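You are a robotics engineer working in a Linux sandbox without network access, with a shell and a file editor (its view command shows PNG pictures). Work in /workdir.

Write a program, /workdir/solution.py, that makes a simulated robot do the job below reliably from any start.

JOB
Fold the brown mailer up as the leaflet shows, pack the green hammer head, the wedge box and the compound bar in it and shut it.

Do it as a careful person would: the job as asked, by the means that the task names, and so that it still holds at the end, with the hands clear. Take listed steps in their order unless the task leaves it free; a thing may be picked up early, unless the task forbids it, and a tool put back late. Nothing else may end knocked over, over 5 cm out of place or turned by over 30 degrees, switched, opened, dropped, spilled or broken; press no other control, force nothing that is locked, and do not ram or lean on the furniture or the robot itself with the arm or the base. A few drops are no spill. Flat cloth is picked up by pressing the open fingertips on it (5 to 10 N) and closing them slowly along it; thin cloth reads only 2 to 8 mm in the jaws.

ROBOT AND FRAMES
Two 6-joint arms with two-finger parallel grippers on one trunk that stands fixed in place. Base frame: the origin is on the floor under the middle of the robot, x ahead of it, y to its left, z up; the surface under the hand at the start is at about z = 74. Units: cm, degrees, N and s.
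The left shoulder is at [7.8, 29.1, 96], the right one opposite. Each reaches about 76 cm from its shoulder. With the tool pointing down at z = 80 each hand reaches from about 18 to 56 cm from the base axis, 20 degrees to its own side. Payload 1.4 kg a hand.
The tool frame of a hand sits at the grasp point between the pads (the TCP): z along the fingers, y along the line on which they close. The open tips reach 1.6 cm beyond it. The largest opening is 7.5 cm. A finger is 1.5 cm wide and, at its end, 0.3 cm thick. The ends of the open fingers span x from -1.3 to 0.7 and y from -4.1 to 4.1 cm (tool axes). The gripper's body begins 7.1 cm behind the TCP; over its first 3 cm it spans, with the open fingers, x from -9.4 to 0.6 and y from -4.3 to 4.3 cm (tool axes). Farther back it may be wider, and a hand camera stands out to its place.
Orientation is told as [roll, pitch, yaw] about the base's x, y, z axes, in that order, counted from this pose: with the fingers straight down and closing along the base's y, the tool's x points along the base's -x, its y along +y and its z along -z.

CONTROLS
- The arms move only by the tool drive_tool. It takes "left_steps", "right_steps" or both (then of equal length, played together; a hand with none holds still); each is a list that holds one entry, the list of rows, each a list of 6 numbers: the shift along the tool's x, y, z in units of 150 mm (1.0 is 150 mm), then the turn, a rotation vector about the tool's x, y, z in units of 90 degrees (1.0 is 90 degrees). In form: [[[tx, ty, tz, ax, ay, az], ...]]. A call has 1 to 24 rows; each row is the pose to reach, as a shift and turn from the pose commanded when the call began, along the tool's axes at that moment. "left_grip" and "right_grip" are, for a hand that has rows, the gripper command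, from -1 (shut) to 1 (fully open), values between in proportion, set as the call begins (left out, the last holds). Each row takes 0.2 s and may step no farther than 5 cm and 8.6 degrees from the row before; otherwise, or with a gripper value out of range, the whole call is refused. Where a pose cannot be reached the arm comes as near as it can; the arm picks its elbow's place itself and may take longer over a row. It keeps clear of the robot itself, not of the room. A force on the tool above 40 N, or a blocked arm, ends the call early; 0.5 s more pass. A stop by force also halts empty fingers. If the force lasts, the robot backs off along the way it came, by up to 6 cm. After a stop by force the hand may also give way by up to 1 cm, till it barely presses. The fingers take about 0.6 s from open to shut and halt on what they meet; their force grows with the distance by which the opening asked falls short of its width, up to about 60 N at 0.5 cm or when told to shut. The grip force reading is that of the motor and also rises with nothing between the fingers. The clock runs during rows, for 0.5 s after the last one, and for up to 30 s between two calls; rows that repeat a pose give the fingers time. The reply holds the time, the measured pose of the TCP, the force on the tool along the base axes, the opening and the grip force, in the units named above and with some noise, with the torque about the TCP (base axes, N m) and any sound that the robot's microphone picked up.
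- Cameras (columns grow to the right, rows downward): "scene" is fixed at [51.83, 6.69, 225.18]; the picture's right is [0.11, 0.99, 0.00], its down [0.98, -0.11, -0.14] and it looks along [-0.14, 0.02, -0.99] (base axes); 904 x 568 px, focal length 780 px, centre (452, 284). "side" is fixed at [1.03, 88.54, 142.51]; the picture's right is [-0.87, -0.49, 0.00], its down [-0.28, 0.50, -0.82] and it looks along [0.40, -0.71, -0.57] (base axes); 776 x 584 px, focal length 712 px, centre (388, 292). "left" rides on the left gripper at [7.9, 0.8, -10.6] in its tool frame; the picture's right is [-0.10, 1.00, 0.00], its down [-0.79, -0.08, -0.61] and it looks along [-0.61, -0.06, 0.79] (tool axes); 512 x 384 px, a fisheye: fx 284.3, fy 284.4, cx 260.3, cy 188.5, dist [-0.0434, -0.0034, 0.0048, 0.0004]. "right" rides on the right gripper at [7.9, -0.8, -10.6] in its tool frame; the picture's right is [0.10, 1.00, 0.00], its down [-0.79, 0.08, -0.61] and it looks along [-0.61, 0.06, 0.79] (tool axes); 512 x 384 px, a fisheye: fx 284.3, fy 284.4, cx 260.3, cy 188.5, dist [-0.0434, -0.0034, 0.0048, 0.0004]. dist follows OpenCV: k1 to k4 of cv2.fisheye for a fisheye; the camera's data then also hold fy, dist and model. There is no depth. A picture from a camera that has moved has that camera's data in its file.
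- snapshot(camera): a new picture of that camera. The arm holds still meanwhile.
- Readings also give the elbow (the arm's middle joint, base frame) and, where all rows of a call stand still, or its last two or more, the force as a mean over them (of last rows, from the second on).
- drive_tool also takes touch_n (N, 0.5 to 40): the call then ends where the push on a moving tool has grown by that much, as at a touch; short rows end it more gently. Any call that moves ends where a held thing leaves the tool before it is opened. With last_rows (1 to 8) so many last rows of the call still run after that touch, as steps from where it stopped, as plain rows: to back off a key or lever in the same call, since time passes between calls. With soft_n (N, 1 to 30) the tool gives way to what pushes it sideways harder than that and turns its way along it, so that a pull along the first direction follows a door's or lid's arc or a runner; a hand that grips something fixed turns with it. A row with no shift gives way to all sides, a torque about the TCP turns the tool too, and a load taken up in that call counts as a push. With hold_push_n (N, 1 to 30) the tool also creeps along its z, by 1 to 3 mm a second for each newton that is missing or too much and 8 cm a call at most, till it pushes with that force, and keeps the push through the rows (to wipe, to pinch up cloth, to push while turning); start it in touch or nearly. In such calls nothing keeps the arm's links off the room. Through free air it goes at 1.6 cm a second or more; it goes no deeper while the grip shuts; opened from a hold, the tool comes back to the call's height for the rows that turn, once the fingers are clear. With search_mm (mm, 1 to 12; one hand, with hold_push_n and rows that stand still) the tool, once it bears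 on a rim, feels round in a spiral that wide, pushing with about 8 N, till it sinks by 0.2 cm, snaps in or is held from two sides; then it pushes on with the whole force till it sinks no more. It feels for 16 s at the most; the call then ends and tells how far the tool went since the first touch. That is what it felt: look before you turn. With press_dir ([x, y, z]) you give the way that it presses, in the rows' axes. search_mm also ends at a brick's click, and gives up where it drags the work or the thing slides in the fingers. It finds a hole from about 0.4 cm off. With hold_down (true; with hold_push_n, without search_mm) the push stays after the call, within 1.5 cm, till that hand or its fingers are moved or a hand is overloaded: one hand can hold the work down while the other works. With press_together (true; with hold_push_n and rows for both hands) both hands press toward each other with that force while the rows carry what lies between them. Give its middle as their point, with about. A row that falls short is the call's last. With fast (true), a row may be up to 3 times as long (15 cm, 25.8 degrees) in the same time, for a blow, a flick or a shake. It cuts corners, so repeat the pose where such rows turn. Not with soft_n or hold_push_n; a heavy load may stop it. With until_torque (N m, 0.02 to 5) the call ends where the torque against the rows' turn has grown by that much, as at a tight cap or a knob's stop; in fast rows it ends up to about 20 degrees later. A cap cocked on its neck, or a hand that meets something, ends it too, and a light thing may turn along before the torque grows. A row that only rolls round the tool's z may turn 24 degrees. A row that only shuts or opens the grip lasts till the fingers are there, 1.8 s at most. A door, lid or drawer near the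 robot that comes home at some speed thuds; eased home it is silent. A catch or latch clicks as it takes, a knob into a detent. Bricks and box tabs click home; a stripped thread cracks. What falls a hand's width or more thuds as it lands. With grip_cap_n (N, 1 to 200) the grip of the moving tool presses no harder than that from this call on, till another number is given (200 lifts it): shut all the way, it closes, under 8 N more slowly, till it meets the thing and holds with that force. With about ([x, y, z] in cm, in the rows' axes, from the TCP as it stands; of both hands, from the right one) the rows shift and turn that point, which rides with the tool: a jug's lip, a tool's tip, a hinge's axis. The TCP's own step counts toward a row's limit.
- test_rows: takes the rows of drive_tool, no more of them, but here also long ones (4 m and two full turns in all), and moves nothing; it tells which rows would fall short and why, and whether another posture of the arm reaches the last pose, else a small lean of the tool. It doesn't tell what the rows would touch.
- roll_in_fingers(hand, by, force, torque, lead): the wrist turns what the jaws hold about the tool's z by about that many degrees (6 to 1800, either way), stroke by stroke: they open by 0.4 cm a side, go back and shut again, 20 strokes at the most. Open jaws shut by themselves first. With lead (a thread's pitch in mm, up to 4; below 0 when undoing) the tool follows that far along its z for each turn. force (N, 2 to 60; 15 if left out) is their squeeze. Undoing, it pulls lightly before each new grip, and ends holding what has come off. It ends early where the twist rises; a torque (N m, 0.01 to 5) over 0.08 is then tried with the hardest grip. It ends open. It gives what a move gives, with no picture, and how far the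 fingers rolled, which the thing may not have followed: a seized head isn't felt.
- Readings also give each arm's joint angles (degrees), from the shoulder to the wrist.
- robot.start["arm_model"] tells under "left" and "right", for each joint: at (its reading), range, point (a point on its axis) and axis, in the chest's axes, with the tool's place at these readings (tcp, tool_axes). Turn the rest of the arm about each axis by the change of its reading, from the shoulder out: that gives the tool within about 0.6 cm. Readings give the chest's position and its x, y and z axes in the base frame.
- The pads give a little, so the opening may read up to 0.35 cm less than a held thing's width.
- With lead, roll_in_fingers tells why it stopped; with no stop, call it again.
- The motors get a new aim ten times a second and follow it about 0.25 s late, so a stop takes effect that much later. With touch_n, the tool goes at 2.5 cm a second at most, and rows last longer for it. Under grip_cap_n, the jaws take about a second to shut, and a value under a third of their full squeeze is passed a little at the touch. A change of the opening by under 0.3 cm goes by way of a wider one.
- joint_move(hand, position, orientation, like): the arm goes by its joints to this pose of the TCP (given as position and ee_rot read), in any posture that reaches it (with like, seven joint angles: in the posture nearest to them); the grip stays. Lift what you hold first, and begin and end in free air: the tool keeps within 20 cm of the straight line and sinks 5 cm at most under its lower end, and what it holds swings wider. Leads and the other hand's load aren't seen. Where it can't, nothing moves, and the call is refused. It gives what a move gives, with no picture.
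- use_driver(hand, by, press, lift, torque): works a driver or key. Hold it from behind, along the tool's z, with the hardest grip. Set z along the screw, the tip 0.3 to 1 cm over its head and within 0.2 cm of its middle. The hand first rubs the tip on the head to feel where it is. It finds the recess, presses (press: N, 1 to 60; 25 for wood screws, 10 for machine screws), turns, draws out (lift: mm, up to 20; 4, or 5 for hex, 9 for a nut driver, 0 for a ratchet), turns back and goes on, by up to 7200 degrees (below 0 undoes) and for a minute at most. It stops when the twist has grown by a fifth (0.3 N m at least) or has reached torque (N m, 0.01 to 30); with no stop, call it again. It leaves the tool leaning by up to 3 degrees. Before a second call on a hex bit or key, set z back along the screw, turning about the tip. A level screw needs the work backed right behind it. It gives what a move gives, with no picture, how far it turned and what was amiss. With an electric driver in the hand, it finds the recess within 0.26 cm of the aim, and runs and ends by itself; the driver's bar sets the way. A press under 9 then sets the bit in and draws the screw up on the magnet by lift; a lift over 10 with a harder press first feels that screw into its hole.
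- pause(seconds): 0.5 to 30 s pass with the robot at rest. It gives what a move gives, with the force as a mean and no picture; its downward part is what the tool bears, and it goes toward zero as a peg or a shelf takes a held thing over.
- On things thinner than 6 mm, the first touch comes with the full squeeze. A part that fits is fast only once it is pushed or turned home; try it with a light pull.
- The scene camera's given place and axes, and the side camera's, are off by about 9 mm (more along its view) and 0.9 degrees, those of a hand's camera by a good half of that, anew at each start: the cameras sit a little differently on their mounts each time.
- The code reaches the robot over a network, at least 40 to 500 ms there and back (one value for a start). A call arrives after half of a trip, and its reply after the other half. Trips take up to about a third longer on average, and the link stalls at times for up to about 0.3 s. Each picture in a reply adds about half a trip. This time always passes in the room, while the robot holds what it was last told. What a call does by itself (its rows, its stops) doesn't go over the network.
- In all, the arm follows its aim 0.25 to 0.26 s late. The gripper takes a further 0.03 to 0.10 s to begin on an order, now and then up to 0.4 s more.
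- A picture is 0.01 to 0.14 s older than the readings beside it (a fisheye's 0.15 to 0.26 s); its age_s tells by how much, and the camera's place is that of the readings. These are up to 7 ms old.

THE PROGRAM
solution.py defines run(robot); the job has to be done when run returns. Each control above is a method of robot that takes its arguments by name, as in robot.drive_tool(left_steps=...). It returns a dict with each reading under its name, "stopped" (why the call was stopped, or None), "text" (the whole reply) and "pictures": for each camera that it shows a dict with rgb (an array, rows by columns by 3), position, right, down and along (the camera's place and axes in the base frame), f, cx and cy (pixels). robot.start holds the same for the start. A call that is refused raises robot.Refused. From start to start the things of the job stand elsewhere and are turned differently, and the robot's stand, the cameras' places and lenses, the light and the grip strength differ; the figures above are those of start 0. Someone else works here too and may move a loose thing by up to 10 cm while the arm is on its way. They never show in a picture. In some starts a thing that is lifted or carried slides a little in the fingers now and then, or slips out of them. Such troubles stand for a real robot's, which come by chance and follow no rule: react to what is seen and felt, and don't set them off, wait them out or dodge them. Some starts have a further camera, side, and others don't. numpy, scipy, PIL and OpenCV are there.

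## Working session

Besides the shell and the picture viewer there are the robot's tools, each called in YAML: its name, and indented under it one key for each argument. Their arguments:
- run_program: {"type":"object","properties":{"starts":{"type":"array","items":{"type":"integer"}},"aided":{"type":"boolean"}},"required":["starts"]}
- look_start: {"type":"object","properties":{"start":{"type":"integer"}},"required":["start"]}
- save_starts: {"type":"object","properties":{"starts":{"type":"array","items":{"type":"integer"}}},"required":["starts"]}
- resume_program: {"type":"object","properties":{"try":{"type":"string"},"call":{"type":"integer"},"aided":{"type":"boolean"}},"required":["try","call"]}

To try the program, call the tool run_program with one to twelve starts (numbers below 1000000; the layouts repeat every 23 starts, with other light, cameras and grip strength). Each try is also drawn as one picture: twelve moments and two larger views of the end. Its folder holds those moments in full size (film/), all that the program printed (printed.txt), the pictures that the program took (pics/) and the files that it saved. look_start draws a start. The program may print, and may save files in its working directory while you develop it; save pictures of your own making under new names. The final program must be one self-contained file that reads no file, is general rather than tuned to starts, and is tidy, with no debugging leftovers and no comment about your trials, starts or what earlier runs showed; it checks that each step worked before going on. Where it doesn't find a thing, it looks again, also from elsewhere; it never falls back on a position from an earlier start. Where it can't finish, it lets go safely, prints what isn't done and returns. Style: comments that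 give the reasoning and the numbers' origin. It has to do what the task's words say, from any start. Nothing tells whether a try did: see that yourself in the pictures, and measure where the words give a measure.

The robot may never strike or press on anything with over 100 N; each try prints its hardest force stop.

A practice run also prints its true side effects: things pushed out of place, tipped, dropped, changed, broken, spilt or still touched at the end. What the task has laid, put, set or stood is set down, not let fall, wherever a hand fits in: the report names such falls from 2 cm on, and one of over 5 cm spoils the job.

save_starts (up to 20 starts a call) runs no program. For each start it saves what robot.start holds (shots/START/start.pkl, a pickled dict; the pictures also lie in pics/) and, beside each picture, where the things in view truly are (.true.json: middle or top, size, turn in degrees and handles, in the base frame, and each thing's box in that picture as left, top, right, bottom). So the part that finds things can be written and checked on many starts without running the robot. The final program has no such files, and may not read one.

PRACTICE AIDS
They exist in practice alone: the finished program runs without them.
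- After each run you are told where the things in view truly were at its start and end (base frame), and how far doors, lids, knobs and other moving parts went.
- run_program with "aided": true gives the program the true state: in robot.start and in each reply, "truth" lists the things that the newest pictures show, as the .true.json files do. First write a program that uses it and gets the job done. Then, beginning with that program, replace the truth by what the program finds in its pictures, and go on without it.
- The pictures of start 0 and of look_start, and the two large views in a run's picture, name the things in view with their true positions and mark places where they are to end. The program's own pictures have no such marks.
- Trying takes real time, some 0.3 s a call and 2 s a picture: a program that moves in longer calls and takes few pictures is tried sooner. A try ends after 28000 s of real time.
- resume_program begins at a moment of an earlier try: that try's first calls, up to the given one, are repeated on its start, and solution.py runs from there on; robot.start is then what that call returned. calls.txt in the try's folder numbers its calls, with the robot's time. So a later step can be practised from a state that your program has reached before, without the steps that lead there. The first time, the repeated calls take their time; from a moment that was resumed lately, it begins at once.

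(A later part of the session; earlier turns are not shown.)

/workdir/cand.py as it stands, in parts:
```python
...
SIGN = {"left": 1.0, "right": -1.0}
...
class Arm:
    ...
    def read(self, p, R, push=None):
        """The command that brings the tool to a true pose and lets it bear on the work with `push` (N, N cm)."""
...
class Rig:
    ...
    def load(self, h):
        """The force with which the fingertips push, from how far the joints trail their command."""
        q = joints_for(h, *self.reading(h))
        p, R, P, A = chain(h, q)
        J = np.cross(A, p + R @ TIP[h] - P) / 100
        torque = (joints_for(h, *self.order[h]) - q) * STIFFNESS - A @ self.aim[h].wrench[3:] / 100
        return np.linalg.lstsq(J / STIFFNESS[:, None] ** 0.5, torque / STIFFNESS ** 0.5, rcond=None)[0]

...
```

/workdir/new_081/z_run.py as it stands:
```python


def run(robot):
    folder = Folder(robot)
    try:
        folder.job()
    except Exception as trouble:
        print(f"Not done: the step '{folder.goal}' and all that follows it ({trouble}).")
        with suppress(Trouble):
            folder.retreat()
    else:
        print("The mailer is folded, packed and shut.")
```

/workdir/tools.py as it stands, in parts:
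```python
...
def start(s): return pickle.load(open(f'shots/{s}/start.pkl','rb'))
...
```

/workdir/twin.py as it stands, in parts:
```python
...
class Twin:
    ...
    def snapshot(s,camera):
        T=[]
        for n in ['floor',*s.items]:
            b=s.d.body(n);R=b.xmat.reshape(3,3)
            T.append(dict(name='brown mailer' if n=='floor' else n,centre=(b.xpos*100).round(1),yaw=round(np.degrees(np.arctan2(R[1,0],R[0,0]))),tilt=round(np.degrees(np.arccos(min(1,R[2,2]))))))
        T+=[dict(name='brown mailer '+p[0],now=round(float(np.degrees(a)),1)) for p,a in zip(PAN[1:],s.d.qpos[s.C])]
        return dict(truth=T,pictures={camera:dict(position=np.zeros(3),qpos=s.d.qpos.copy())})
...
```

View /workdir/v/a.png

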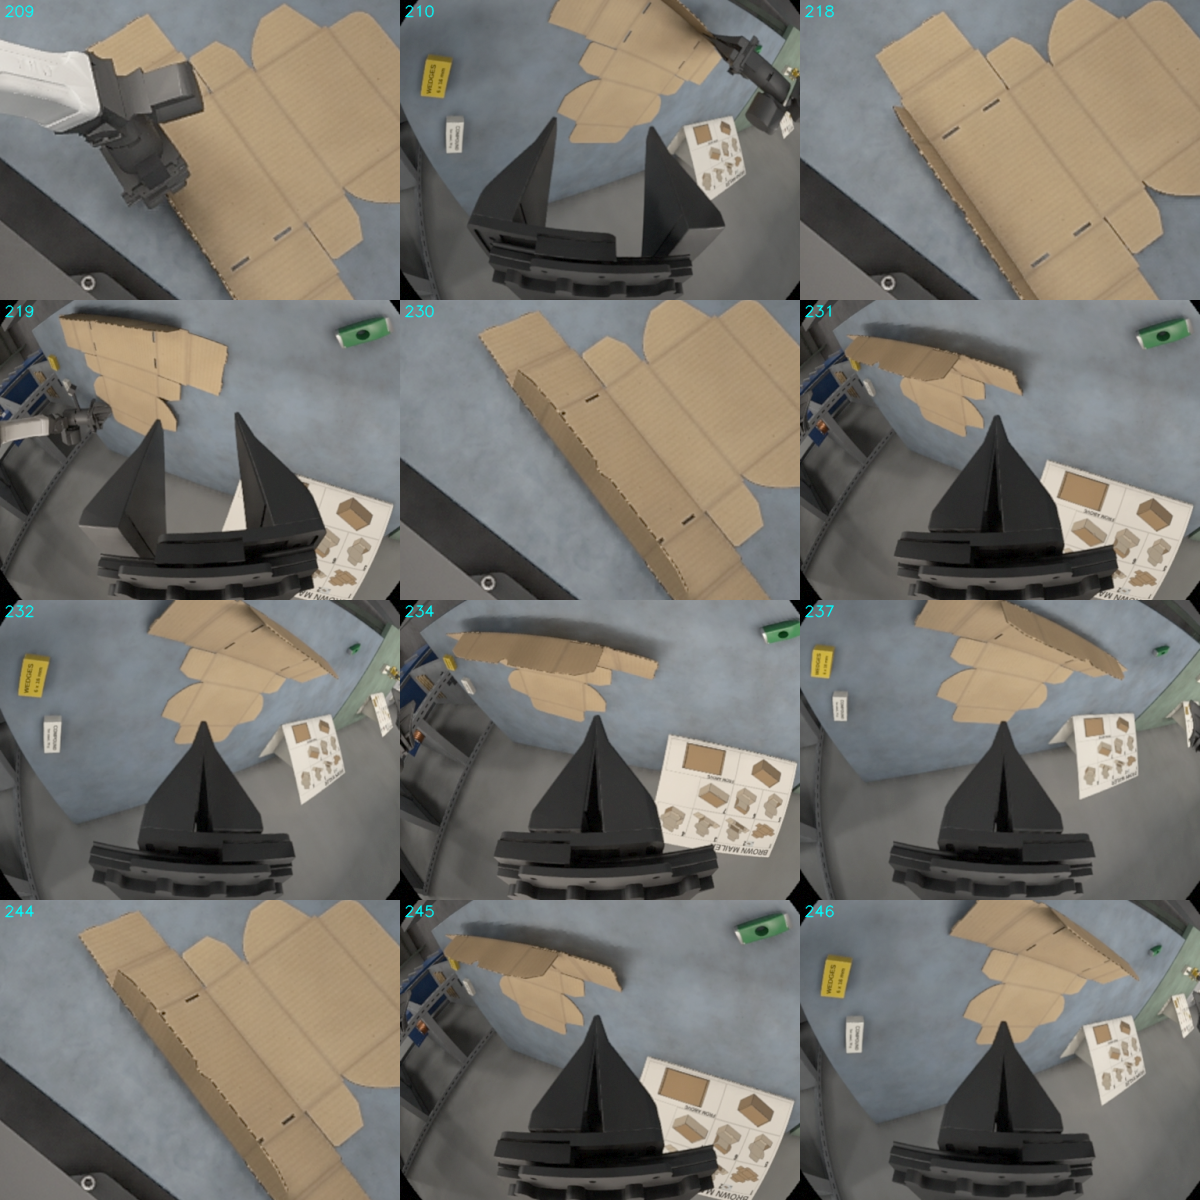

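```bash
cd /workdir && cat new/c_arm.py; cat mk.py
```

```text
# ---- Moving the soft arms --------------------------------------------------------------------------------------------

# The fingertips' middle in the tool's frame, about 1.5 cm beyond the TCP. All moves are planned for this point.
TIP = {"left": np.array([-0.1, 0, 1.45]), "right": np.array([-0.1, 0, 1.58])}

# The joints act as springs (N m per degree), which makes about 2.5 N/cm at the fingertips. The force reading is
# mostly friction, so forces are set by commanding beyond the contact and are felt from how far the joints trail.
STIFFNESS = np.array([72, 72, 72, 13, 12, 10]) * RAD

# Bending of the gears that the motors do not read, in degrees per N m.
SAG = np.array([0, 0.04, 0.04, 0.3, 0.3, 0])


def posture(hand, tip, R, width):
    return arm_balls(hand, joints_for(hand, tip - R @ TIP[hand], R), width)


def leeway(hand, tip, R):
    """One figure for the room that a pose leaves: cm to the robot's body, with 4 degrees to a joint limit as 1 cm."""
    spare = margin(hand, tip - R @ TIP[hand], R) / 4
    return spare if spare < 0 else min(spare, trunk_gap(posture(hand, tip, R, 4)))


def sag(hand, q):
    """How far each joint bends under the links beyond it (masses in kg, estimated from their size)."""
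    p, R, P, A = chain(hand, q)
    masses = [(1.4, (P[1] + P[2]) / 2), (1.0, (P[2] + P[3]) / 2),
              (0.45, 0.2 * P[3] + 0.8 * P[4] + 5 * SIGN[hand] * A[4]),
              (0.4, P[5]), (0.7, p + R @ [-4.2, 0, -9.5])]
    torque = np.zeros(6)
    for k, (m, c) in enumerate(masses, 2):
        r = c - P[:k]
        torque[:k] += 0.0981 * m * (r[:, 0] * A[:k, 1] - r[:, 1] * A[:k, 0])
    return SAG * torque


class Trouble(Exception):
    """A step did not go as planned; the caller backs off, looks and tries again."""

    pass


def require(condition, otherwise):
    if not condition:
        raise Trouble(otherwise)


class Arm:
    """Translates between the pose that the motors read and the true one. `fix` holds what the calibration finds: six
    joint offsets, the shift of the arm's foot and its tilt about x and y."""

    def __init__(self, hand):
        self.hand = hand
        self.fix = np.zeros(11)
        self.foot = FOOT[hand]

    def real(self, p, R):
        """The true pose for a reading."""
        q = joints_for(self.hand, p, R)
        p, R, _, _ = chain(self.hand, q + self.fix[:6] + sag(self.hand, q))
        B = spin([*self.fix[9:], 0])
        return self.foot + self.fix[6:9] + B @ (p - self.foot), B @ R

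    def read(self, p, R, push=None):
        """The command that brings the tool to a true pose and lets it bear on the work with `push` (N, N cm)."""
        B = spin([*self.fix[9:], 0]).T
        q = joints_for(self.hand, self.foot + B @ (p - self.foot - self.fix[6:9]), B @ R)
        if q is None:
            raise Trouble(f"the {self.hand} hand does not reach {p.round(1)}")
        q = q - self.fix[:6] - sag(self.hand, q)
        if push is not None:
            p, R, P, A = chain(self.hand, q)
            q = q + (np.cross(A, p + R @ TIP[self.hand] - P) @ push[:3] + A @ push[3:]) / 100 / STIFFNESS
        # A few degrees beyond a joint's range are given up; the first three joints then keep the tip in its place.
        inside = np.clip(q, Q_LOW + 1, Q_HIGH - 1)
        require(abs(q - inside).max() < 15, f"the {self.hand} arm's joints do not go to {q.round(0)}")
        if (q != inside).any():
            p, R = chain(self.hand, q)[:2]
            q, tip = inside, p + R @ TIP[self.hand]
            for _ in range(3):
                p, R, P, A = chain(self.hand, q)
                q[:3] += np.linalg.solve(np.cross(A, tip - P)[:3].T, tip - p - R @ TIP[self.hand]) / RAD
        return chain(self.hand, q)[:2]


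# A waypoint: the fingertips' true place, the tool's axes, the force and moment that they are to exert there, and the
# longest row (cm per 0.2 s) on the way to it.
Way = namedtuple("Way", "place axes wrench step", defaults=(np.zeros(6), 2.5))


class Rig:
    """Moves the arms. `order` is the pose last commanded, `aim` the waypoint that it stands for and `jaws` the
    opening last asked for."""

    jaws = dict.fromkeys(SIGN, 7.5)

    def __init__(self, robot):
        self.robot = robot
        self.last = robot.start
        self.arm = {h: Arm(h) for h in SIGN}
        self.order, self.aim, self.clicks = {}, {}, 0
        self.forget(SIGN)

    def forget(self, hands):
        """Start afresh from the measured poses, as the robot does after a stop."""
        for h in hands:
            self.order[h], self.aim[h] = self.reading(h), Way(*self.tip(h))

    def reading(self, h):
        return np.array(self.last[h + "_position"]), from_rpy(self.last[h + "_ee_rot"])

    def opening(self, h):
        return self.last[h + "_gripper_width"]

    def tip(self, h):
        p, R = self.arm[h].real(*self.reading(h))
        return p + R @ TIP[h], R

    def load(self, h):
        """The force with which the fingertips push, from how far the joints trail their command."""
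        q = joints_for(h, *self.reading(h))
        p, R, P, A = chain(h, q)
        J = np.cross(A, p + R @ TIP[h] - P) / 100
        torque = (joints_for(h, *self.order[h]) - q) * STIFFNESS - A @ self.aim[h].wrench[3:] / 100
        return np.linalg.lstsq(J / STIFFNESS[:, None] ** 0.5, torque / STIFFNESS ** 0.5, rcond=None)[0]

    def balls(self, h):
        return posture(h, *self.tip(h), self.opening(h))

    def call(self, control, **arguments):
        try:
            self.last = control(**arguments)
        except self.robot.Refused as refusal:
            raise Trouble(str(refusal)) from None
        self.clicks += self.last["text"].count("click")
        if self.last["stopped"]:
            self.forget(SIGN)
            raise Trouble(self.last["stopped"])

    def jump(self, h, way):
        """Go to a waypoint through free air."""
        p, R = self.arm[h].read(way.place - way.axes @ TIP[h], way.axes)
        self.call(self.robot.joint_move, hand=h, position=p.tolist(), orientation=to_rpy(R).tolist())
        self.order[h] = p, R
        self.aim[h] = Way(way.place, way.axes)

    def between(self, h, a, b, t):
        place, R = midway(a, b, t)
        return self.arm[h].read(place - R @ TIP[h], R, a.wrench + t * (b.wrench - a.wrench))

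    def move(self, paths, width=None, rest=0, **options):
        """Play {hand: waypoints} together. `width` is the opening in cm, and `rest` adds rows that stand still."""
        paths = {h: [self.aim[h], *path] for h, path in paths.items()}
        poses = {h: [] for h in paths}
        for k in range(1, max(map(len, paths.values()))):
            legs = {h: (path[min(k - 1, len(path) - 1)], path[min(k, len(path) - 1)]) for h, path in paths.items()}
            # Forces build up by 6 N a row at most, and rows stay under the limits of 5 cm and 8.6 degrees.
            n = max(1, *(int(norm(b.place - a.place) / b.step + 0.95) for a, b in legs.values()),
                    *(int(norm((b.wrench - a.wrench)[:3]) / 6 + 0.95) for a, b in legs.values()))
            while True:
                rows = {h: [self.between(h, a, b, i / n) for i in range(1, n + 1)] for h, (a, b) in legs.items()}
                size = max(max(norm(q - p) / 4.8, norm(rotvec(R.T @ S)) / 8.4) for h in rows
                           for (p, R), (q, S) in zip([[self.order[h], *poses[h]][-1], *rows[h]], rows[h]))
                if size <= 1:
                    break
                n = int(n * size) + 1
            for h in rows:
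                poses[h] += rows[h]
        for h in poses:
            poses[h] += [poses[h][-1] if poses[h] else self.order[h]] * rest
        aims = {**self.aim, **{h: path[-1] for h, path in paths.items()}}
        self.jaws = {**self.jaws, **{h: width for h in poses if width is not None}}
        self.drive(poses, {**options, **{h + "_grip": width / 3.75 - 1 for h in poses if width is not None}})
        self.aim = aims

    def drive(self, poses, options, patience=2):
        """Send commanded poses as rows, 24 to a call."""
        while count := max(map(len, poses.values())):
            steps = {h
                     + "_steps": [[np.r_[S.T @ (p - q) / 15, rotvec(S.T @ R) / 90].tolist() for p, R in poses[h][:24]]]
                     for h, (q, S) in self.order.items() if h in poses}
            both = {h: poses.get(h, [self.order[h]] * count) for h in SIGN}
            try:
                self.call(self.robot.drive_tool, **steps, **options)
            except Trouble as trouble:
                # Two stops need not mean harm: joint friction can lift the force reading to the limit, and card that
                # springs out of parted jaws counts as a lost thing. Ease back into the row; a third stop is final.
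                jolt = re.search(r"row (\d+) \((\w+) hand\): the (force on the tool|held thing left)", str(trouble))
                if not (jolt and patience) or "held" in jolt[3] and self.jaws[jolt[2]] == 0:
                    raise
                row, patience = int(jolt[1]) - 1, patience - 1
                options.pop("grip_cap_n", None)
                poses = {h: [midway(self.order[h], rows[row], t / 5) for t in range(1, 5)] + rows[row:]
                         for h, rows in both.items()}
            else:
                self.order.update({h: rows[:24][-1] for h, rows in poses.items()})
                poses = {h: rows[24:] for h, rows in poses.items()}
                if stuck := re.search(r"(\w+) hand out of reach.*can't take that pose", self.last["text"]):
                    self.forget([stuck[1]])
                    raise Trouble("the arm cannot go on from its posture")
                # A row in passing may fall short, but not the last one. The command then ends that much nearer.
                if short := re.search(rf"(\w+) hand out of reach[^(]*\b{min(count, 24)}\b.*short by ([\d.]+) cm",
                                      self.last["text"]):
                    order, reading = self.order[short[1]], self.reading(short[1])
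                    self.order[short[1]] = midway(order, reading, min(1, float(short[2]) / norm(order[0] - reading[0])))
                    raise Trouble("a pose was out of reach")
"""mk.py CLASS body [run call]"""
import sys,glob,pickle,base64
st=''
if len(sys.argv)>3:
    S=pickle.load(open(glob.glob('runs/'+sys.argv[3])[0]+'/shots.pkl','rb'))['states'];st='STATE=%r\n'%base64.b64encode([z for n,t,z in S if n==int(sys.argv[4])][-1])
open('solution.py','w').write(''.join(open(f).read() for f in sorted(glob.glob('new/[a-y]_*.py')))+'\nBASE=%s\n'%sys.argv[1]+open('dev2.py').read()+st+'\nL,R="left","right"\ndef exp(d):\n    %s\n'%sys.argv[2])
```

```bash
cd /workdir && cat > solution.py <<'E'
def run(robot):
    print(robot.start["text"])
    r = robot.snapshot(camera="left")
    r = robot.snapshot(camera="side")
E
```

```text
(no output)
```

resume_program:
  try: "094_start507"
  call: 445

```text
start 507: the program ran to its end; ended at 496 s after 2 calls; force stops 0; side effects: post box front is still touched; picture: runs/095_start507/film.png
truly, at the start (base frame, cm): brown mailer middle [46.7, -17.4, 74.1], turned -21.0 degrees; green hammer head middle [33.3, 12.6, 75.1], turned -33.0 degrees; brown mailer inside top [46.9, -17.0, 74.3], turned -21.0 degrees; wedge box middle [31.7, -34.7, 74.9], turned 81.0 degrees; compound bar middle [39.8, -48.7, 74.9], turned -13.0 degrees; brown mailer left inner wall middle [27.1, -10.0, 74.1], turned to 0.0 degrees (shut 90.0, open 0.0); brown mailer left wall top middle [30.4, -11.2, 74.1], turned to 0.0 degrees (shut 90.0, open 0.0); brown mailer left front ear middle [31.5, -21.6, 74.1], turned to -0.0 degrees (shut 90.0, open 0.0); brown mailer left outer wall middle [33.9, -12.5, 74.1], turned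 to 0.0 degrees (shut 90.0, open 0.0); brown mailer left back ear middle [38.1, -4.1, 74.1], turned to 0.0 degrees (shut 90.0, open 0.0); brown mailer front wall middle [43.4, -26.2, 74.1], turned to 0.0 degrees (shut 90.0, open 0.0); brown mailer left lid wing middle [42.4, 4.5, 74.1], turned to 0.0 degrees (shut 90.0, open 0.0); brown mailer back wall middle [50.1, -8.4, 74.1], turned to -0.0 degrees (shut 90.0, open 0.0); brown mailer lid middle [53.4, 0.3, 74.1], turned to -0.0 degrees (shut 90.0, open 0.0); brown mailer right front ear middle [55.4, -30.6, 74.1], turned to -0.0 degrees (shut 90.0, open 0.0); brown mailer tuck flap middle [56.5, 8.7, 74.1], turned to -0.0 degrees (shut 90.0, open 0.0)
truly, at the end (base frame, cm): brown mailer middle [37.4, -1.0, 74.2], turned -91.0 degrees; green hammer head middle [38.6, 45.5, 75.1], turned 116.0 degrees; wedge box middle [51.4, -46.6, 74.9], turned 160.0 degrees; compound bar middle [39.8, -48.7, 74.9], turned -13.0 degrees; brown mailer left front ear middle [34.0, 9.0, 77.5], turned to 89.6 degrees (shut 90.0, open 0.0); brown mailer left inner wall middle [37.6, 8.6, 77.8], turned to 109.2 degrees (shut 90.0, open 0.0); brown mailer left outer wall middle [37.6, 9.3, 77.5], turned to 89.9 degrees (shut 90.0, open 0.0); brown mailer left wall top middle [37.6, 9.0, 81.0], turned to 69.4 degrees (shut 90.0, open 0.0); brown mailer right front ear middle [33.8, -11.0, 77.5], turned to 89.5 degrees (shut 90.0, open 0.0); brown mailer front wall middle [31.1, -0.9, 77.5], turned to 87.5 degrees (shut 90.0, open 0.0); brown mailer left back ear middle [41.2, 8.9, 77.6], turned to 89.6 degrees (shut 90.0, open 0.0); brown mailer right inner wall middle [37.3, -10.7, 77.7], turned to 98.4 degrees (shut 90.0, open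 0.0); brown mailer right outer wall middle [37.3, -11.4, 77.5], turned to 89.6 degrees (shut 90.0, open 0.0); brown mailer right wall top middle [37.3, -11.0, 80.9], turned to 81.0 degrees (shut 90.0, open 0.0); brown mailer right back ear middle [40.9, -11.1, 77.6], turned to 89.5 degrees (shut 90.0, open 0.0); brown mailer left lid wing middle [44.6, 10.6, 86.9], turned to 1.3 degrees (shut 90.0, open 0.0)
truly, parts that move: brown mailer left inner wall turns from 90 (shut) to 0 (open) degrees: 0 at the start, 0 to 109.2 on the way, 109.2 at the end; brown mailer left wall top turns from 90 (shut) to 0 (open) degrees: 0 at the start, 0 to 96.7 on the way, 69.4 at the end; brown mailer left front ear turns from 90 (shut) to 0 (open) degrees: -0 at the start, -3.8 to 151.2 on the way, 89.6 at the end; brown mailer left outer wall turns from 90 (shut) to 0 (open) degrees: 0 at the start, -0.1 to 90.4 on the way, 89.9 at the end; brown mailer left back ear turns from 90 (shut) to 0 (open) degrees: 0 at the start, -9.4 to 141 on the way, 89.6 at the end; brown mailer front wall turns from 90 (shut) to 0 (open) degrees: 0 at the start, 0 to 139.2 on the way, 87.5 at the end; brown mailer left lid wing turns from 90 (shut) to 0 (open) degrees: 0 at the start, 0 to 1.4 on the way, 1.3 at the end; brown mailer back wall turns from 90 (shut) to 0 (open) degrees: -0 at the start, -0.1 to 141.3 on the way, 84.5 at the end
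clock: 495.5
left_position: [35.09, 9.17, 77.64]
left_ee_rot: [-3.4, -20.3, 1.6]
left_ft_force: [-0.4, 0.3, 1.5]
left_moment: [0.02, -0.02, -0.02]
left_gripper_width: 6.02
left_grip_force: 0.0
left_joint angles: [36.0, 26.4, 0.0, 122.5, 12.7, 99.4, 35.4]
left_elbow: [17.0, 22.03, 119.77]
left hand out of reach, approached as far as the arm can: row 1 (row 1: the arm can't take that pose from this posture; short by 0.0 cm and 3.0 degrees)
right_position: [30.72, -6.46, 78.28]
right_ee_rot: [-2.5, -28.2, 91.1]
right_ft_force: [-2.1, -3.1, 17.4]
right_moment: [0.19, -0.08, 0.03]
right_gripper_width: 0.21
right_grip_force: 54.0
right_joint angles: [39.1, 21.1, 0.0, 130.4, 8.2, 69.9, -47.7]
right_elbow: [14.84, -22.68, 120.43]
left joints allow a turn about the tool's z of: [160.0, -80.0]
chest position: [-0.03, 0.0, 96.0]
chest axes: [[1.0, 0.0, 0.0002], [0.0, 1.0, 0.0], [-0.0002, 0.0, 1.0]]
```

```bash
cd /workdir && cat dev2.py; cat new/z_run.py; diff runs/094_start507/solution.py cand.py
```

```text
import pickle, traceback, zlib, base64
np.set_printoptions(precision=1, suppress=True, linewidth=200, legacy='1.25')
NOTES = ['']; _print = print
LONG = {'front wall': 'front', 'back wall': 'back', 'lid': 'lid', 'tuck flap': 'flap'}
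for _s in SIGN:
    LONG.update({f'{_s} {a}': f'{_s} {b}' for a, b in (('front ear', 'front ear'), ('back ear', 'back ear'), ('outer wall', 'wall'), ('wall top', 'rim'), ('inner wall', 'liner'), ('lid wing', 'wing'))})
def brief(n): return n[:2] if ' ' not in n else n[0].upper() + {'wall': 'w', 'rim': 'r', 'liner': 'l', 'wing': 'g', 'front ear': 'fe', 'back ear': 'be'}[n.split(' ', 1)[1]]
class Spy:
    def __init__(s, robot): s.r = robot; s.start = robot.start; s.Refused = robot.Refused; s.log = []; s.true = dict(FLAT); s.items = {}; s.pics = []; s.fresh = set()
    def __getattr__(s, name):
        def f(**kw):
            try: r = getattr(s.r, name)(**kw)
            except s.Refused as e: print('   REFUSED', name, str(e)[:200]); raise
            s.log.append((name, kw, {k: v for k, v in r.items() if k != 'pictures'}))
            for l in r['text'].split('\n'):
                if l and not l.startswith(('left_', 'right_', 'chest', 'clock', 'taken')) and 'joints allow' not in l and 'stops so far' not in l: print('   >>', l[:160])
            if name == 'snapshot':
                s.pics.append(r['pictures'][kw['camera']])
                for t in r.get('truth', ()):
                    if t['name'] == 'brown mailer': s.true.update(x=t['centre'][0], y=t['centre'][1], z=t['centre'][2] - 74.1, yaw=t['yaw'], tilt=t['tilt']); s.fresh.add('x')
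                    elif 'mailer' not in t['name']: s.items[t['name']] = (*t['centre'], t['yaw'], t['tilt'])
                    elif 'now' in t and t['name'][13:] in LONG: s.true[LONG[t['name'][13:]]] = t['now']; s.fresh.add(LONG[t['name'][13:]])
            return r
        return f
class Dev(BASE):
    def __init__(s, robot):
        if STATE:
            Rig.__init__(s, robot); s.__dict__.update(pickle.loads(zlib.decompress(base64.b64decode(STATE)))); s.aim = {h: Way(*w) for h, w in s.aim.items()}; robot.true.update(s.truth0)
            for h in SIGN: s.arm[h].fix = s.fix[h]
        else: super().__init__(robot)
        s.shots = []; s.shown = {}; s.states = []
    def shoot(s, *cameras):
        s.robot.fresh = set(); views = super().shoot(*cameras)
        pics = [{**p, 'rgb': cv2.imencode('.png', np.asarray(p['rgb'], np.uint8))[1]} for p in s.robot.pics[-len(cameras):]] if KEEP else [{**p, 'rgb': None} for p in s.robot.pics[-len(cameras):]]
        s.robot.pics = []
        s.shots.append(dict(tag='/'.join(f.name for f in traceback.extract_stack()[-5:-1]), clock=s.last['clock'], call=len(s.robot.log), cams=cameras, pics=pics, poses=[(v.place, v.axes, v.cast) for v in views],
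                            balls=np.vstack([s.balls(h) for h in SIGN]), box=dict(s.box), true=dict(s.robot.true), fresh=s.robot.fresh, items=dict(s.robot.items)))
        return views
    def gauge(s):
        T = s.robot.true; G = s.G; p = G[0] + turn(UP, G[2]) @ (vec(T['x'], T['y'], 0) - G[1])
        return {**{k: T[k] for k in NAMES[1:]}, 'x': p[0], 'y': p[1], 'yaw': T['yaw'] + G[2]}
    def calibrate(s, leans):
        super().calibrate(leans); T = s.robot.true
        s.turns = getattr(s, 'turns', []) + [wrap(s.box['yaw'] - T['yaw'])]
        s.G = s.centre, vec(T['x'], T['y'], 0), np.mean(s.turns)
    def see(s, *a):
        before, unsure = dict(s.box), dict(s.unsure)
        try: super().see(*a)
        finally: g = s.gauge(); s.shots[-1].update(box=before, unsure=unsure, gauge=g, seen=dict(s.box), used=1, fast=dict(s.fast))
        s.note('SEE', len(s.shots) - 1, s.cost, *['!%s %.1f' % (brief(k), s.box[k]) for k in g if (k in POSE or k in s.robot.fresh) and abs(wrap(s.box[k] - g[k])) > {'x': .5, 'y': .5, 'yaw': 2}.get(k, 5)])
    def note(s, *a):
        if a[-1] in ('left', 'right') if isinstance(a[-1], str) else 0: a = *a[:-1], s.lag(a[-1]), s.opening(a[-1])
        T = s.robot.true; ch = {k: T[k] for k in NAMES[1:] if abs(T[k] - s.shown.get(k, 0)) > 2}; s.shown.update(ch)
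        print(' ', *[round(float(x), 2) if isinstance(x, (float, np.floating)) else x for x in a], '| t%.0f' % s.last['clock'], '%g %g %g' % (T['x'], T['y'], T['yaw']) * (a[0] in ('SEE', 'stroke')), *['%s=%.0f' % (brief(k), v) for k, v in ch.items()])
    def keep(s, tag):
        d = {k: v for k, v in s.__dict__.items() if k not in ('robot', 'last', 'shots', 'states', 'shown', 'note', 'pack')}
        d.update(aim={h: tuple(w) for h, w in s.aim.items()}, sightings=[], arm=None, fix={h: s.arm[h].fix for h in SIGN}, truth0=dict(s.robot.true)); del d['arm']
        s.states.append((len(s.robot.log), tag, zlib.compress(pickle.dumps(d)))); print('#%d' % len(s.robot.log), tag)
    def achieve(s, goal, done, action, *a):
        super().achieve(goal, done, lambda *a: (s.keep(' '.join([action.__name__, *map(str, a)])), action(*a)), *a)
    def shut(s): s.keep('shut'); super().shut()
    def read_box(s, views):
        s.cost, box = super().read_box(views); return s.cost, box
    def save(s):
        pickle.dump(dict(shots=s.shots, states=s.states, **{k: getattr(s, k, None) for k in ('placings', 'trusted', 'mount', 'cast', 'obstacles', 'brink', 'free', 'edge', 'things')}, fix={h: s.arm[h].fix for h in SIGN}), open('shots.pkl', 'wb'))
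KEEP = False; VISION = False; STATE = None
def run(robot):
    global print
    print = lambda *a: NOTES.append(' '.join(map(str, a)))
    spy = Spy(robot); d = Dev(spy)
    try: exp(d)
    except Exception as e: print('FAIL', getattr(d, 'goal', 0), repr(e)[:200], [(f.name, f.lineno) for f in traceback.extract_tb(e.__traceback__)][2:])
    finally: open('notes.txt', 'w').write('\n'.join(NOTES) + '\n'); _print(NOTES[-1]); d.save(); pickle.dump(spy.log, open('log.pkl', 'wb'))
def peek(d):
    note = d.note
    def f(*a): d.shoot(*d.fixed, *SIGN); note(*a); print("      stale:", *[k for k in ("front", "back") if k not in d.robot.fresh]) if {"front", "back"} - d.robot.fresh else 0
    d.note = f
def peek2(d, *tags):
    note = d.note
    def f(*a):
        if str(a[0]).split()[0] in tags: d.shoot(*d.fixed, *SIGN)
        note(*a)
    d.note = f


def run(robot):
    folder = Folder(robot)
    try:
        folder.job()
    except Exception as trouble:
        # Whatever went wrong, the hands are to end empty and clear.
        print(f"Not done: the step '{folder.goal}' and all that follows it ({trouble}).")
        with suppress(Trouble):
            folder.retreat()
    else:
        print("The mailer is folded, packed and shut.")
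803c803
<         self.fixed = ["scene"]
---
>         self.fixed = [name for name in pictures if name not in SIGN]
1152c1152
<         for pitch, roll in (((0, 20), (0, -20), (0, 0)) if name == "wedge box" else ((0, -20), (0, 20), (0, 0))):
---
>         for pitch, roll in ((0, 0), (-20, 0), (0, 20), (0, -20)):
```

```bash
cd /workdir && cp -r new new_cand && cat > noside.py <<'E'
import sys
s=open('solution.py').read()
a='[name for name in pictures if name not in SIGN]';assert a in s;s=s.replace(a,'["scene"]')
if len(sys.argv)>1:
    a='((0, 0), (-20, 0), (0, 20), (0, -20))';assert a in s;s=s.replace(a,'(((0, 20), (0, -20), (0, 0)) if name == "wedge box" else ((0, -20), (0, 20), (0, 0)))')
open('solution.py','w').write(s)
E
python3 mk.py Folder "d.prepare(); d.erect()" && python3 noside.py 1
```

```text
(no output)
```

run_program:
  starts: [507]
  aided: true

```text
start 507: the program ran to its end; ended at 508 s after 453 calls; force stops 0; side effects: none; picture: runs/096_start507/film.png
truly, at the start (base frame, cm): brown mailer middle [46.7, -17.4, 74.1], turned -21.0 degrees; green hammer head middle [33.3, 12.6, 75.1], turned -33.0 degrees; brown mailer inside top [46.9, -17.0, 74.3], turned -21.0 degrees; wedge box middle [31.7, -34.7, 74.9], turned 81.0 degrees; compound bar middle [39.8, -48.7, 74.9], turned -13.0 degrees; brown mailer left inner wall middle [27.1, -10.0, 74.1], turned to 0.0 degrees (shut 90.0, open 0.0); brown mailer left wall top middle [30.4, -11.2, 74.1], turned to 0.0 degrees (shut 90.0, open 0.0); brown mailer left front ear middle [31.5, -21.6, 74.1], turned to -0.0 degrees (shut 90.0, open 0.0); brown mailer left outer wall middle [33.9, -12.5, 74.1], turned to 0.0 degrees (shut 90.0, open 0.0); brown mailer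 left back ear middle [38.1, -4.1, 74.1], turned to 0.0 degrees (shut 90.0, open 0.0); brown mailer front wall middle [43.4, -26.2, 74.1], turned to 0.0 degrees (shut 90.0, open 0.0); brown mailer left lid wing middle [42.4, 4.5, 74.1], turned to 0.0 degrees (shut 90.0, open 0.0); brown mailer back wall middle [50.1, -8.4, 74.1], turned to -0.0 degrees (shut 90.0, open 0.0); brown mailer lid middle [53.4, 0.3, 74.1], turned to -0.0 degrees (shut 90.0, open 0.0); brown mailer right front ear middle [55.4, -30.6, 74.1], turned to -0.0 degrees (shut 90.0, open 0.0); brown mailer tuck flap middle [56.5, 8.7, 74.1], turned to -0.0 degrees (shut 90.0, open 0.0)
truly, at the end (base frame, cm): brown mailer middle [37.5, -0.8, 74.1], turned -91.0 degrees; green hammer head middle [39.3, 45.9, 75.1], turned 116.0 degrees; brown mailer inside top [37.9, -0.8, 74.3], turned -91.0 degrees; wedge box middle [51.3, -46.4, 74.9], turned 160.0 degrees; compound bar middle [39.8, -48.7, 74.9], turned -13.0 degrees; brown mailer right lid wing middle [44.5, -12.7, 86.9], turned to 0.2 degrees (shut 90.0, open 0.0); brown mailer left lid wing middle [44.8, 10.7, 86.9], turned to 1.3 degrees (shut 90.0, open 0.0); brown mailer right wall top middle [37.4, -10.9, 80.9], turned to 80.4 degrees (shut 90.0, open 0.0); brown mailer left wall top middle [37.7, 9.2, 80.9], turned to 80.5 degrees (shut 90.0, open 0.0); brown mailer right front ear middle [33.8, -10.8, 77.5], turned to 89.5 degrees (shut 90.0, open 0.0); brown mailer right outer wall middle [37.4, -11.2, 77.5], turned to 89.6 degrees (shut 90.0, open 0.0); brown mailer right inner wall middle [37.4, -10.5, 77.7], turned to 98.9 degrees (shut 90.0, open 0.0); brown mailer right back ear middle [41.0, -10.9, 77.6], turned to 89.5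 degrees (shut 90.0, open 0.0); brown mailer left front ear middle [34.2, 9.2, 77.5], turned to 89.5 degrees (shut 90.0, open 0.0); brown mailer left outer wall middle [37.7, 9.5, 77.5], turned to 89.6 degrees (shut 90.0, open 0.0); brown mailer left inner wall middle [37.7, 8.8, 77.7], turned to 98.8 degrees (shut 90.0, open 0.0)
truly, parts that move: brown mailer left inner wall turns from 90 (shut) to 0 (open) degrees: 0 at the start, 0 to 109.6 on the way, 98.8 at the end; brown mailer left wall top turns from 90 (shut) to 0 (open) degrees: 0 at the start, 0 to 95.4 on the way, 80.5 at the end; brown mailer left front ear turns from 90 (shut) to 0 (open) degrees: -0 at the start, -3.9 to 150.6 on the way, 89.5 at the end; brown mailer left outer wall turns from 90 (shut) to 0 (open) degrees: 0 at the start, -0.1 to 90.4 on the way, 89.6 at the end; brown mailer left back ear turns from 90 (shut) to 0 (open) degrees: 0 at the start, -11 to 140.6 on the way, 89.5 at the end; brown mailer front wall turns from 90 (shut) to 0 (open) degrees: 0 at the start, 0 to 139.3 on the way, 87.3 at the end; brown mailer left lid wing turns from 90 (shut) to 0 (open) degrees: 0 at the start, 0 to 1.5 on the way, 1.3 at the end; brown mailer back wall turns from 90 (shut) to 0 (open) degrees: -0 at the start, -0.1 to 142.2 on the way, 85.3 at the end
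  SEE 62 0.96 | t507 37.5 -0.8 -91 Lw=90 Lr=80
```

```bash
cd /workdir && sed -n '/raise_back/,$p' runs/096_start507/notes.txt | grep -v '  ear ' | cut -c1-200
```

```text
#185 raise_back
  SEE 45 0.94 | t206 36.5 -3.1 -109 fr=85
  before [-0.1  0.1 -0.3] 0.0 | t210 
  under [-0.1  0.1 -0.2] 0.0 | t212 
  SEE 46 0.93 | t216 36.7 -2.6 -108 ba=2
  up [-0.1 -0.   0.4] 0.0 | t228 
  SEE 47 0.92 | t236 36.9 -2.3 -105
#214 crease_back
  over [-0.3  0.1 -0.7] 0.0 | t261 
  SEE 48 0.86 | t270 35.9 -2.1 -109
#239 fold_ears left
  SEE 49 0.87 | t282 39.7 -0.9 -90
  SEE 50 0.95 | t290 39.6 -0.9 -90 ba=72
  SEE 51 0.96 | t322 39.6 -0.9 -90 ba=70 Lfe=79 Lbe=74
#290 fold_ears right
  SEE 52 0.93 | t328 39.7 -0.8 -90
  SEE 53 0.93 | t336 39.8 -0.9 -89
  SEE 54 0.93 | t368 39.8 -0.9 -89 Rfe=80 Rbe=75
#335 lock_side
  SEE 55 0.91 | t372 37.8 0.5 -89
  under [-0.1  0.1  0.2] 0.0 | t378 
  up [ 0.4  0.1 -0. ] 6.81 | t384 
  half [-0.2  0.2  0.1] 6.84 | t387 
  free [-0.1  0.3  0.2] 6.83 | t390 
  propped [-0.1  0.1  0.2] 0.0 | t396 
  unpropped [-0.2  0.3  0.3] 6.83 | t399 
  SEE 56 0.93 | t400 37.4 0.7 -87 fr=81 ba=85 Rfe=90 Rbe=90 Rw=90 Rr=43 Rl=11
  retaken [-0.2  0.4  0.3] 6.83 | t408 
  narrow [-1.2  0.5  1.2] 2.51 | t409 
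  narrow [-1.4  0.5  1. ] 1.39 | t411 
  crease 7 [-0.7  0.5 -0.3] 1.42 | t412 
  free [-0.7  0.5 -0.2] 1.42 | t414 
  propped [-0.2  0.   0.4] 0.0 | t420 
  meanwhile [-0.4  0.6  0.2] 1.43 | t421 
  meanwhile [-0.4  0.5  0.1] 1.44 | t422 
  unpropped [-0.4  0.5  0.2] 1.44 | t425 
  SEE 57 0.95 !Rr 89.6 !Rl 11.0 | t426 37.2 1.1 -85 fr=85 ba=89 Rr=95 Rl=4
  retaken [-0.4  0.5  0.2] 1.44 | t434 
  crease 14 [-0.5  0.5  0.2] 1.44 | t435 
  crease 18 [-0.6  0.6  0.4] 1.43 | t435 
  parted [-0.4  0.4  0.2] 2.85 | t436 
  back [0.  0.5 0.5] 2.82 | t438 
  level [0.3 0.7 0.6] 6.0 | t439 
  128 [-0.4  0.8  0.5] 4.87 | t442 
  down [-0.4  1.   0.7] 4.04 | t444 
  shut [-0.1  0.8 -0.4] 0.9 | t446 
   >> heard: click, click
  pressed 8 [-0.2  0.9 -0.4] 0.91 | t447 
  SEE 58 0.94 | t452 37.3 1.1 -85 fr=88 ba=84 Rl=99
#400 lock_side
  SEE 59 0.95 | t457 37.6 1.2 -83 Rr=80
  SEE 60 0.84 | t465 37.9 -0.3 -90
  under [-0.   0.1  0.3] 0.0 | t470 
  up [ 0.4  0.2 -0.1] 6.79 | t476 
  half [-0.3  0.3  0.3] 6.8 | t479 
  narrow [-1.1  0.4  0.9] 2.5 | t480 
  narrow [-1.1  0.4  1. ] 1.38 | t482 
  crease 7 [-0.4  0.4  0. ] 1.39 | t482 
  crease 14 [-0.3  0.4  0.2] 1.39 | t484 
  crease 18 [-0.3  0.5  0.4] 1.38 | t484 
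  parted [-0.1  0.4  0.3] 2.79 | t485 
  back [0.1 0.3 0.4] 2.81 | t486 
  level [0.3 0.4 0.5] 6.0 | t488 
  128 [-0.2  0.5  0.4] 4.83 | t490 
  down [-0.2  0.8  0.5] 3.99 | t492 
  shut [ 0.3  0.6 -0.5] 0.91 | t494 
  pressed 8 [ 0.1  0.6 -0.7] 0.9 | t496 
  pressed 14 [ 0.   0.6 -0.5] 0.92 | t496 
   >> heard: click, click
  pressed 20 [-0.1  0.9 -0.1] 0.91 | t497 
  SEE 61 0.96 | t502 37.5 -0.9 -91 Lfe=90 Ll=99
  SEE 62 0.96 | t507 37.5 -0.8 -91 Lw=90 Lr=80
```

```bash
cd /workdir && python3 mk.py Folder "d.forget([R]); d.pincher=R; d.held=None; d.box.update(x=38,y=-.5,yaw=-90); d.expect(locked(L)); d.clicks=0; d.see(); peek(d); d.press_rim(L); d.note('off',L); d.see(); print(d.box)" '096*' 400
```

```text
(no output)
```

resume_program:
  try: "094_start507"
  call: 464
  aided: true

```text
start 507: the program ran to its end; ended at 528 s after 34 calls; force stops 0; side effects: post box front is still touched; picture: runs/097_start507/film.png
truly, at the start (base frame, cm): brown mailer middle [46.7, -17.4, 74.1], turned -21.0 degrees; green hammer head middle [33.3, 12.6, 75.1], turned -33.0 degrees; brown mailer inside top [46.9, -17.0, 74.3], turned -21.0 degrees; wedge box middle [31.7, -34.7, 74.9], turned 81.0 degrees; compound bar middle [39.8, -48.7, 74.9], turned -13.0 degrees; brown mailer left inner wall middle [27.1, -10.0, 74.1], turned to 0.0 degrees (shut 90.0, open 0.0); brown mailer left wall top middle [30.4, -11.2, 74.1], turned to 0.0 degrees (shut 90.0, open 0.0); brown mailer left front ear middle [31.5, -21.6, 74.1], turned to -0.0 degrees (shut 90.0, open 0.0); brown mailer left outer wall middle [33.9, -12.5, 74.1], turned to 0.0 degrees (shut 90.0, open 0.0); brown mailer left back ear middle [38.1, -4.1, 74.1], turned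 to 0.0 degrees (shut 90.0, open 0.0); brown mailer front wall middle [43.4, -26.2, 74.1], turned to 0.0 degrees (shut 90.0, open 0.0); brown mailer left lid wing middle [42.4, 4.5, 74.1], turned to 0.0 degrees (shut 90.0, open 0.0); brown mailer back wall middle [50.1, -8.4, 74.1], turned to -0.0 degrees (shut 90.0, open 0.0); brown mailer lid middle [53.4, 0.3, 74.1], turned to -0.0 degrees (shut 90.0, open 0.0); brown mailer right front ear middle [55.4, -30.6, 74.1], turned to -0.0 degrees (shut 90.0, open 0.0); brown mailer tuck flap middle [56.5, 8.7, 74.1], turned to -0.0 degrees (shut 90.0, open 0.0)
truly, at the end (base frame, cm): brown mailer middle [37.6, -1.0, 74.2], turned -91.0 degrees; green hammer head middle [38.6, 45.5, 75.1], turned 116.0 degrees; wedge box middle [51.4, -46.6, 74.9], turned 160.0 degrees; compound bar middle [39.8, -48.7, 74.9], turned -13.0 degrees; brown mailer right front ear middle [33.8, -10.9, 77.5], turned to 89.5 degrees (shut 90.0, open 0.0); brown mailer front wall middle [31.3, -0.9, 77.5], turned to 86.8 degrees (shut 90.0, open 0.0); brown mailer right inner wall middle [37.4, -10.6, 77.7], turned to 98.3 degrees (shut 90.0, open 0.0); brown mailer right outer wall middle [37.4, -11.4, 77.5], turned to 89.6 degrees (shut 90.0, open 0.0); brown mailer right wall top middle [37.4, -11.0, 80.9], turned to 81.0 degrees (shut 90.0, open 0.0); brown mailer right back ear middle [41.1, -11.1, 77.6], turned to 89.5 degrees (shut 90.0, open 0.0); brown mailer back wall middle [44.0, -1.1, 77.5], turned to 85.6 degrees (shut 90.0, open 0.0); brown mailer left front ear middle [34.2, 9.3, 77.5], turned to 84.4 degrees (shut 90.0, open 0.0); brown mailer right lid wing middle [44.5, -12.8, 86.9], turned to 0.2 degrees (shut 90.0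, open 0.0); brown mailer lid middle [44.7, -1.1, 86.8], turned to 0.3 degrees (shut 90.0, open 0.0); brown mailer left inner wall middle [37.8, 10.2, 80.8], turned to 64.3 degrees (shut 90.0, open 0.0); brown mailer left back ear middle [41.5, 9.2, 77.6], turned to 83.4 degrees (shut 90.0, open 0.0)
truly, parts that move: brown mailer left inner wall turns from 90 (shut) to 0 (open) degrees: 0 at the start, 0 to 109.2 on the way, 64.3 at the end; brown mailer left wall top turns from 90 (shut) to 0 (open) degrees: 0 at the start, 0 to 69.9 on the way, 51.2 at the end; brown mailer left front ear turns from 90 (shut) to 0 (open) degrees: -0 at the start, -0 to 89.6 on the way, 84.4 at the end; brown mailer left outer wall turns from 90 (shut) to 0 (open) degrees: 0 at the start, 0 to 90.4 on the way, 50.8 at the end; brown mailer left back ear turns from 90 (shut) to 0 (open) degrees: 0 at the start, 0 to 90 on the way, 83.4 at the end; brown mailer front wall turns from 90 (shut) to 0 (open) degrees: 0 at the start, 0 to 87.5 on the way, 86.8 at the end; brown mailer left lid wing turns from 90 (shut) to 0 (open) degrees: 0 at the start, 0 to 1.3 on the way, 1.3 at the end; brown mailer back wall turns from 90 (shut) to 0 (open) degrees: -0 at the start, -0 to 85.6 on the way, 85.6 at the end
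{'x': 38.217700237936754, 'y': -0.7469947584705392, 'z': 0.0, 'roll': 0.0, 'pitch': 0.0, 'yaw': -90.80567411630742, 'front': 86.38506256986501, 'back': 86.39677749730484, 'lid': -0.7530554709822534, 'flap': -0.6072083176690648, 'right front ear': 90.0, 'right back ear': 89.99872084502516, 'right wall': 89.45043809883082, 'right rim': 81.91357747474429, 'right liner': 98.02751522233923, 'right wing': 0.3011838326122313, 'left front ear': 90.08159960285708, 'left back ear': 89.98207842694154, 'left wall': 52.486814472710705, 'left rim': 80.51685259497047, 'left liner': 98.51464715475342, 'left wing': 1.1545338432485888}
```

```bash
cd /workdir && cat runs/097*/notes.txt; ls runs/097*/pics/*.png | sed 's/.*\///; s/.png//' | tr '\n' ' '
```

```text
  SEE 0 0.92 !Lr 80.6 !Ll 98.5 | t515 37.6 -1 -91 fr=88 ba=86 Rfe=90 Rbe=90 Rw=90 Rr=81 Rl=98 Lfe=79 Lbe=74 Lr=69 Ll=109
  on rim [-0.1 -0.2 -0.2] 0.0 | t518  Lbe=90 Lw=90
  rim 8 [-0.3 -0.   0.4] 0.0 | t520 
  rim 14 [-0.3 -0.   0.5] 0.0 | t521 
  rim 20 [-0.5  0.   0.7] 0.0 | t522 
  rim 26 [-0.5  0.4  1.2] 0.0 | t523 
  off [-0.1 -0.1  0.1] 0.0 | t525  Lfe=84 Lbe=83 Lw=51 Lr=51 Ll=64
  SEE 7 0.85 !Lfe 90.1 !Lbe 90.0 !Ll 98.5 | t527 37.6 -1 -91
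{'x': 38.217700237936754, 'y': -0.7469947584705392, 'z': 0.0, 'roll': 0.0, 'pitch': 0.0, 'yaw': -90.80567411630742, 'front': 86.38506256986501, 'back': 86.39677749730484, 'lid': -0.7530554709822534, 'flap': -0.6072083176690648, 'right front ear': 90.0, 'right back ear': 89.99872084502516, 'right wall': 89.45043809883082, 'right rim': 81.91357747474429, 'right liner': 98.02751522233923, 'right wing': 0.3011838326122313, 'left front ear': 90.08159960285708, 'left back ear': 89.98207842694154, 'left wall': 52.486814472710705, 'left rim': 80.51685259497047, 'left liner': 98.51464715475342, 'left wing': 1.1545338432485888}
512_left 514_scene 515_left 518_scene 519_left 520_right 522_scene 523_left 524_right 526_scene 527_left 528_right 530_scene 531_left 532_right 534_scene 535_left 536_right 538_scene 539_left 540_right 542_scene 543_left 544_scene 545_left 546_right 
```

```bash
cd /workdir && python3 - <<'E'
import cv2,glob,numpy as np
r=glob.glob('runs/097*')[0]+'/pics/'
ims=[cv2.imread(glob.glob(r+'%d_*.png'%n)[0]) for n in (519,527,531,535)]
cv2.imwrite('v/a.png',np.vstack([np.hstack(ims[:2]),np.hstack(ims[2:])]))
import pickle
for name,kw,rep in pickle.load(open(glob.glob('runs/097*')[0]+'/log.pkl','rb')):
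    if name=='snapshot' and kw['camera']=='left':
        print([(t['name'][13:],t.get('now'),t['centre']) for t in rep['truth'] if 'left' in t['name'] and 'wall' in t['name']])
    elif name!='snapshot': print(rep['left_position'],rep['left_ft_force'])
E
```

```text
[33.2, 30.43, 97.59] [0.5, 0.0, -0.2]
[('left inner wall', 108.9, [37.7, 8.6, 77.9]), ('left wall top', 69.4, [37.7, 9.0, 81.0])]
[37.27, 9.0, 87.3] [3.1, 0.6, -0.5]
[37.13, 9.08, 82.54] [0.7, 0.0, 1.2]
[('left wall top', 69.5, [37.7, 9.0, 81.0]), ('left inner wall', 108.7, [37.8, 8.6, 77.9]), ('left outer wall', 89.8, [37.8, 9.3, 77.6])]
[37.01, 9.25, 81.98] [0.1, 2.4, 9.0]
[('left wall top', 69.7, [37.8, 9.0, 81.0]), ('left inner wall', 108.4, [37.8, 8.6, 77.8]), ('left outer wall', 89.8, [37.8, 9.3, 77.5])]
[36.98, 9.3, 81.85] [-0.1, 0.9, 12.3]
[('left wall top', 69.9, [37.8, 9.0, 81.0]), ('left inner wall', 108.3, [37.8, 8.6, 77.8]), ('left outer wall', 89.8, [37.8, 9.3, 77.5])]
[36.93, 9.41, 81.71] [-3.7, 2.5, 20.6]
[('left wall top', 69.3, [37.8, 8.9, 81.0]), ('left inner wall', 108.8, [37.8, 8.6, 77.8]), ('left outer wall', 90.4, [37.8, 9.3, 77.5])]
[36.51, 9.47, 81.23] [0.5, 1.2, 23.8]
[('left wall top', 69.5, [37.8, 9.0, 81.0]), ('left inner wall', 108.7, [37.8, 8.6, 77.8]), ('left outer wall', 90.3, [37.8, 9.3, 77.5])]
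[37.12, 9.14, 86.97] [-0.3, 0.6, -2.6]
[('left inner wall', 64.3, [37.8, 10.2, 80.8]), ('left wall top', 51.2, [37.9, 13.5, 79.7]), ('left outer wall', 50.8, [37.9, 11.5, 76.8])]
[33.18, 30.28, 97.43] [-2.9, -1.6, -1.3]
[('left inner wall', 64.3, [37.8, 10.2, 80.8])]
[('left inner wall', 64.3, [37.8, 10.2, 80.8])]
```

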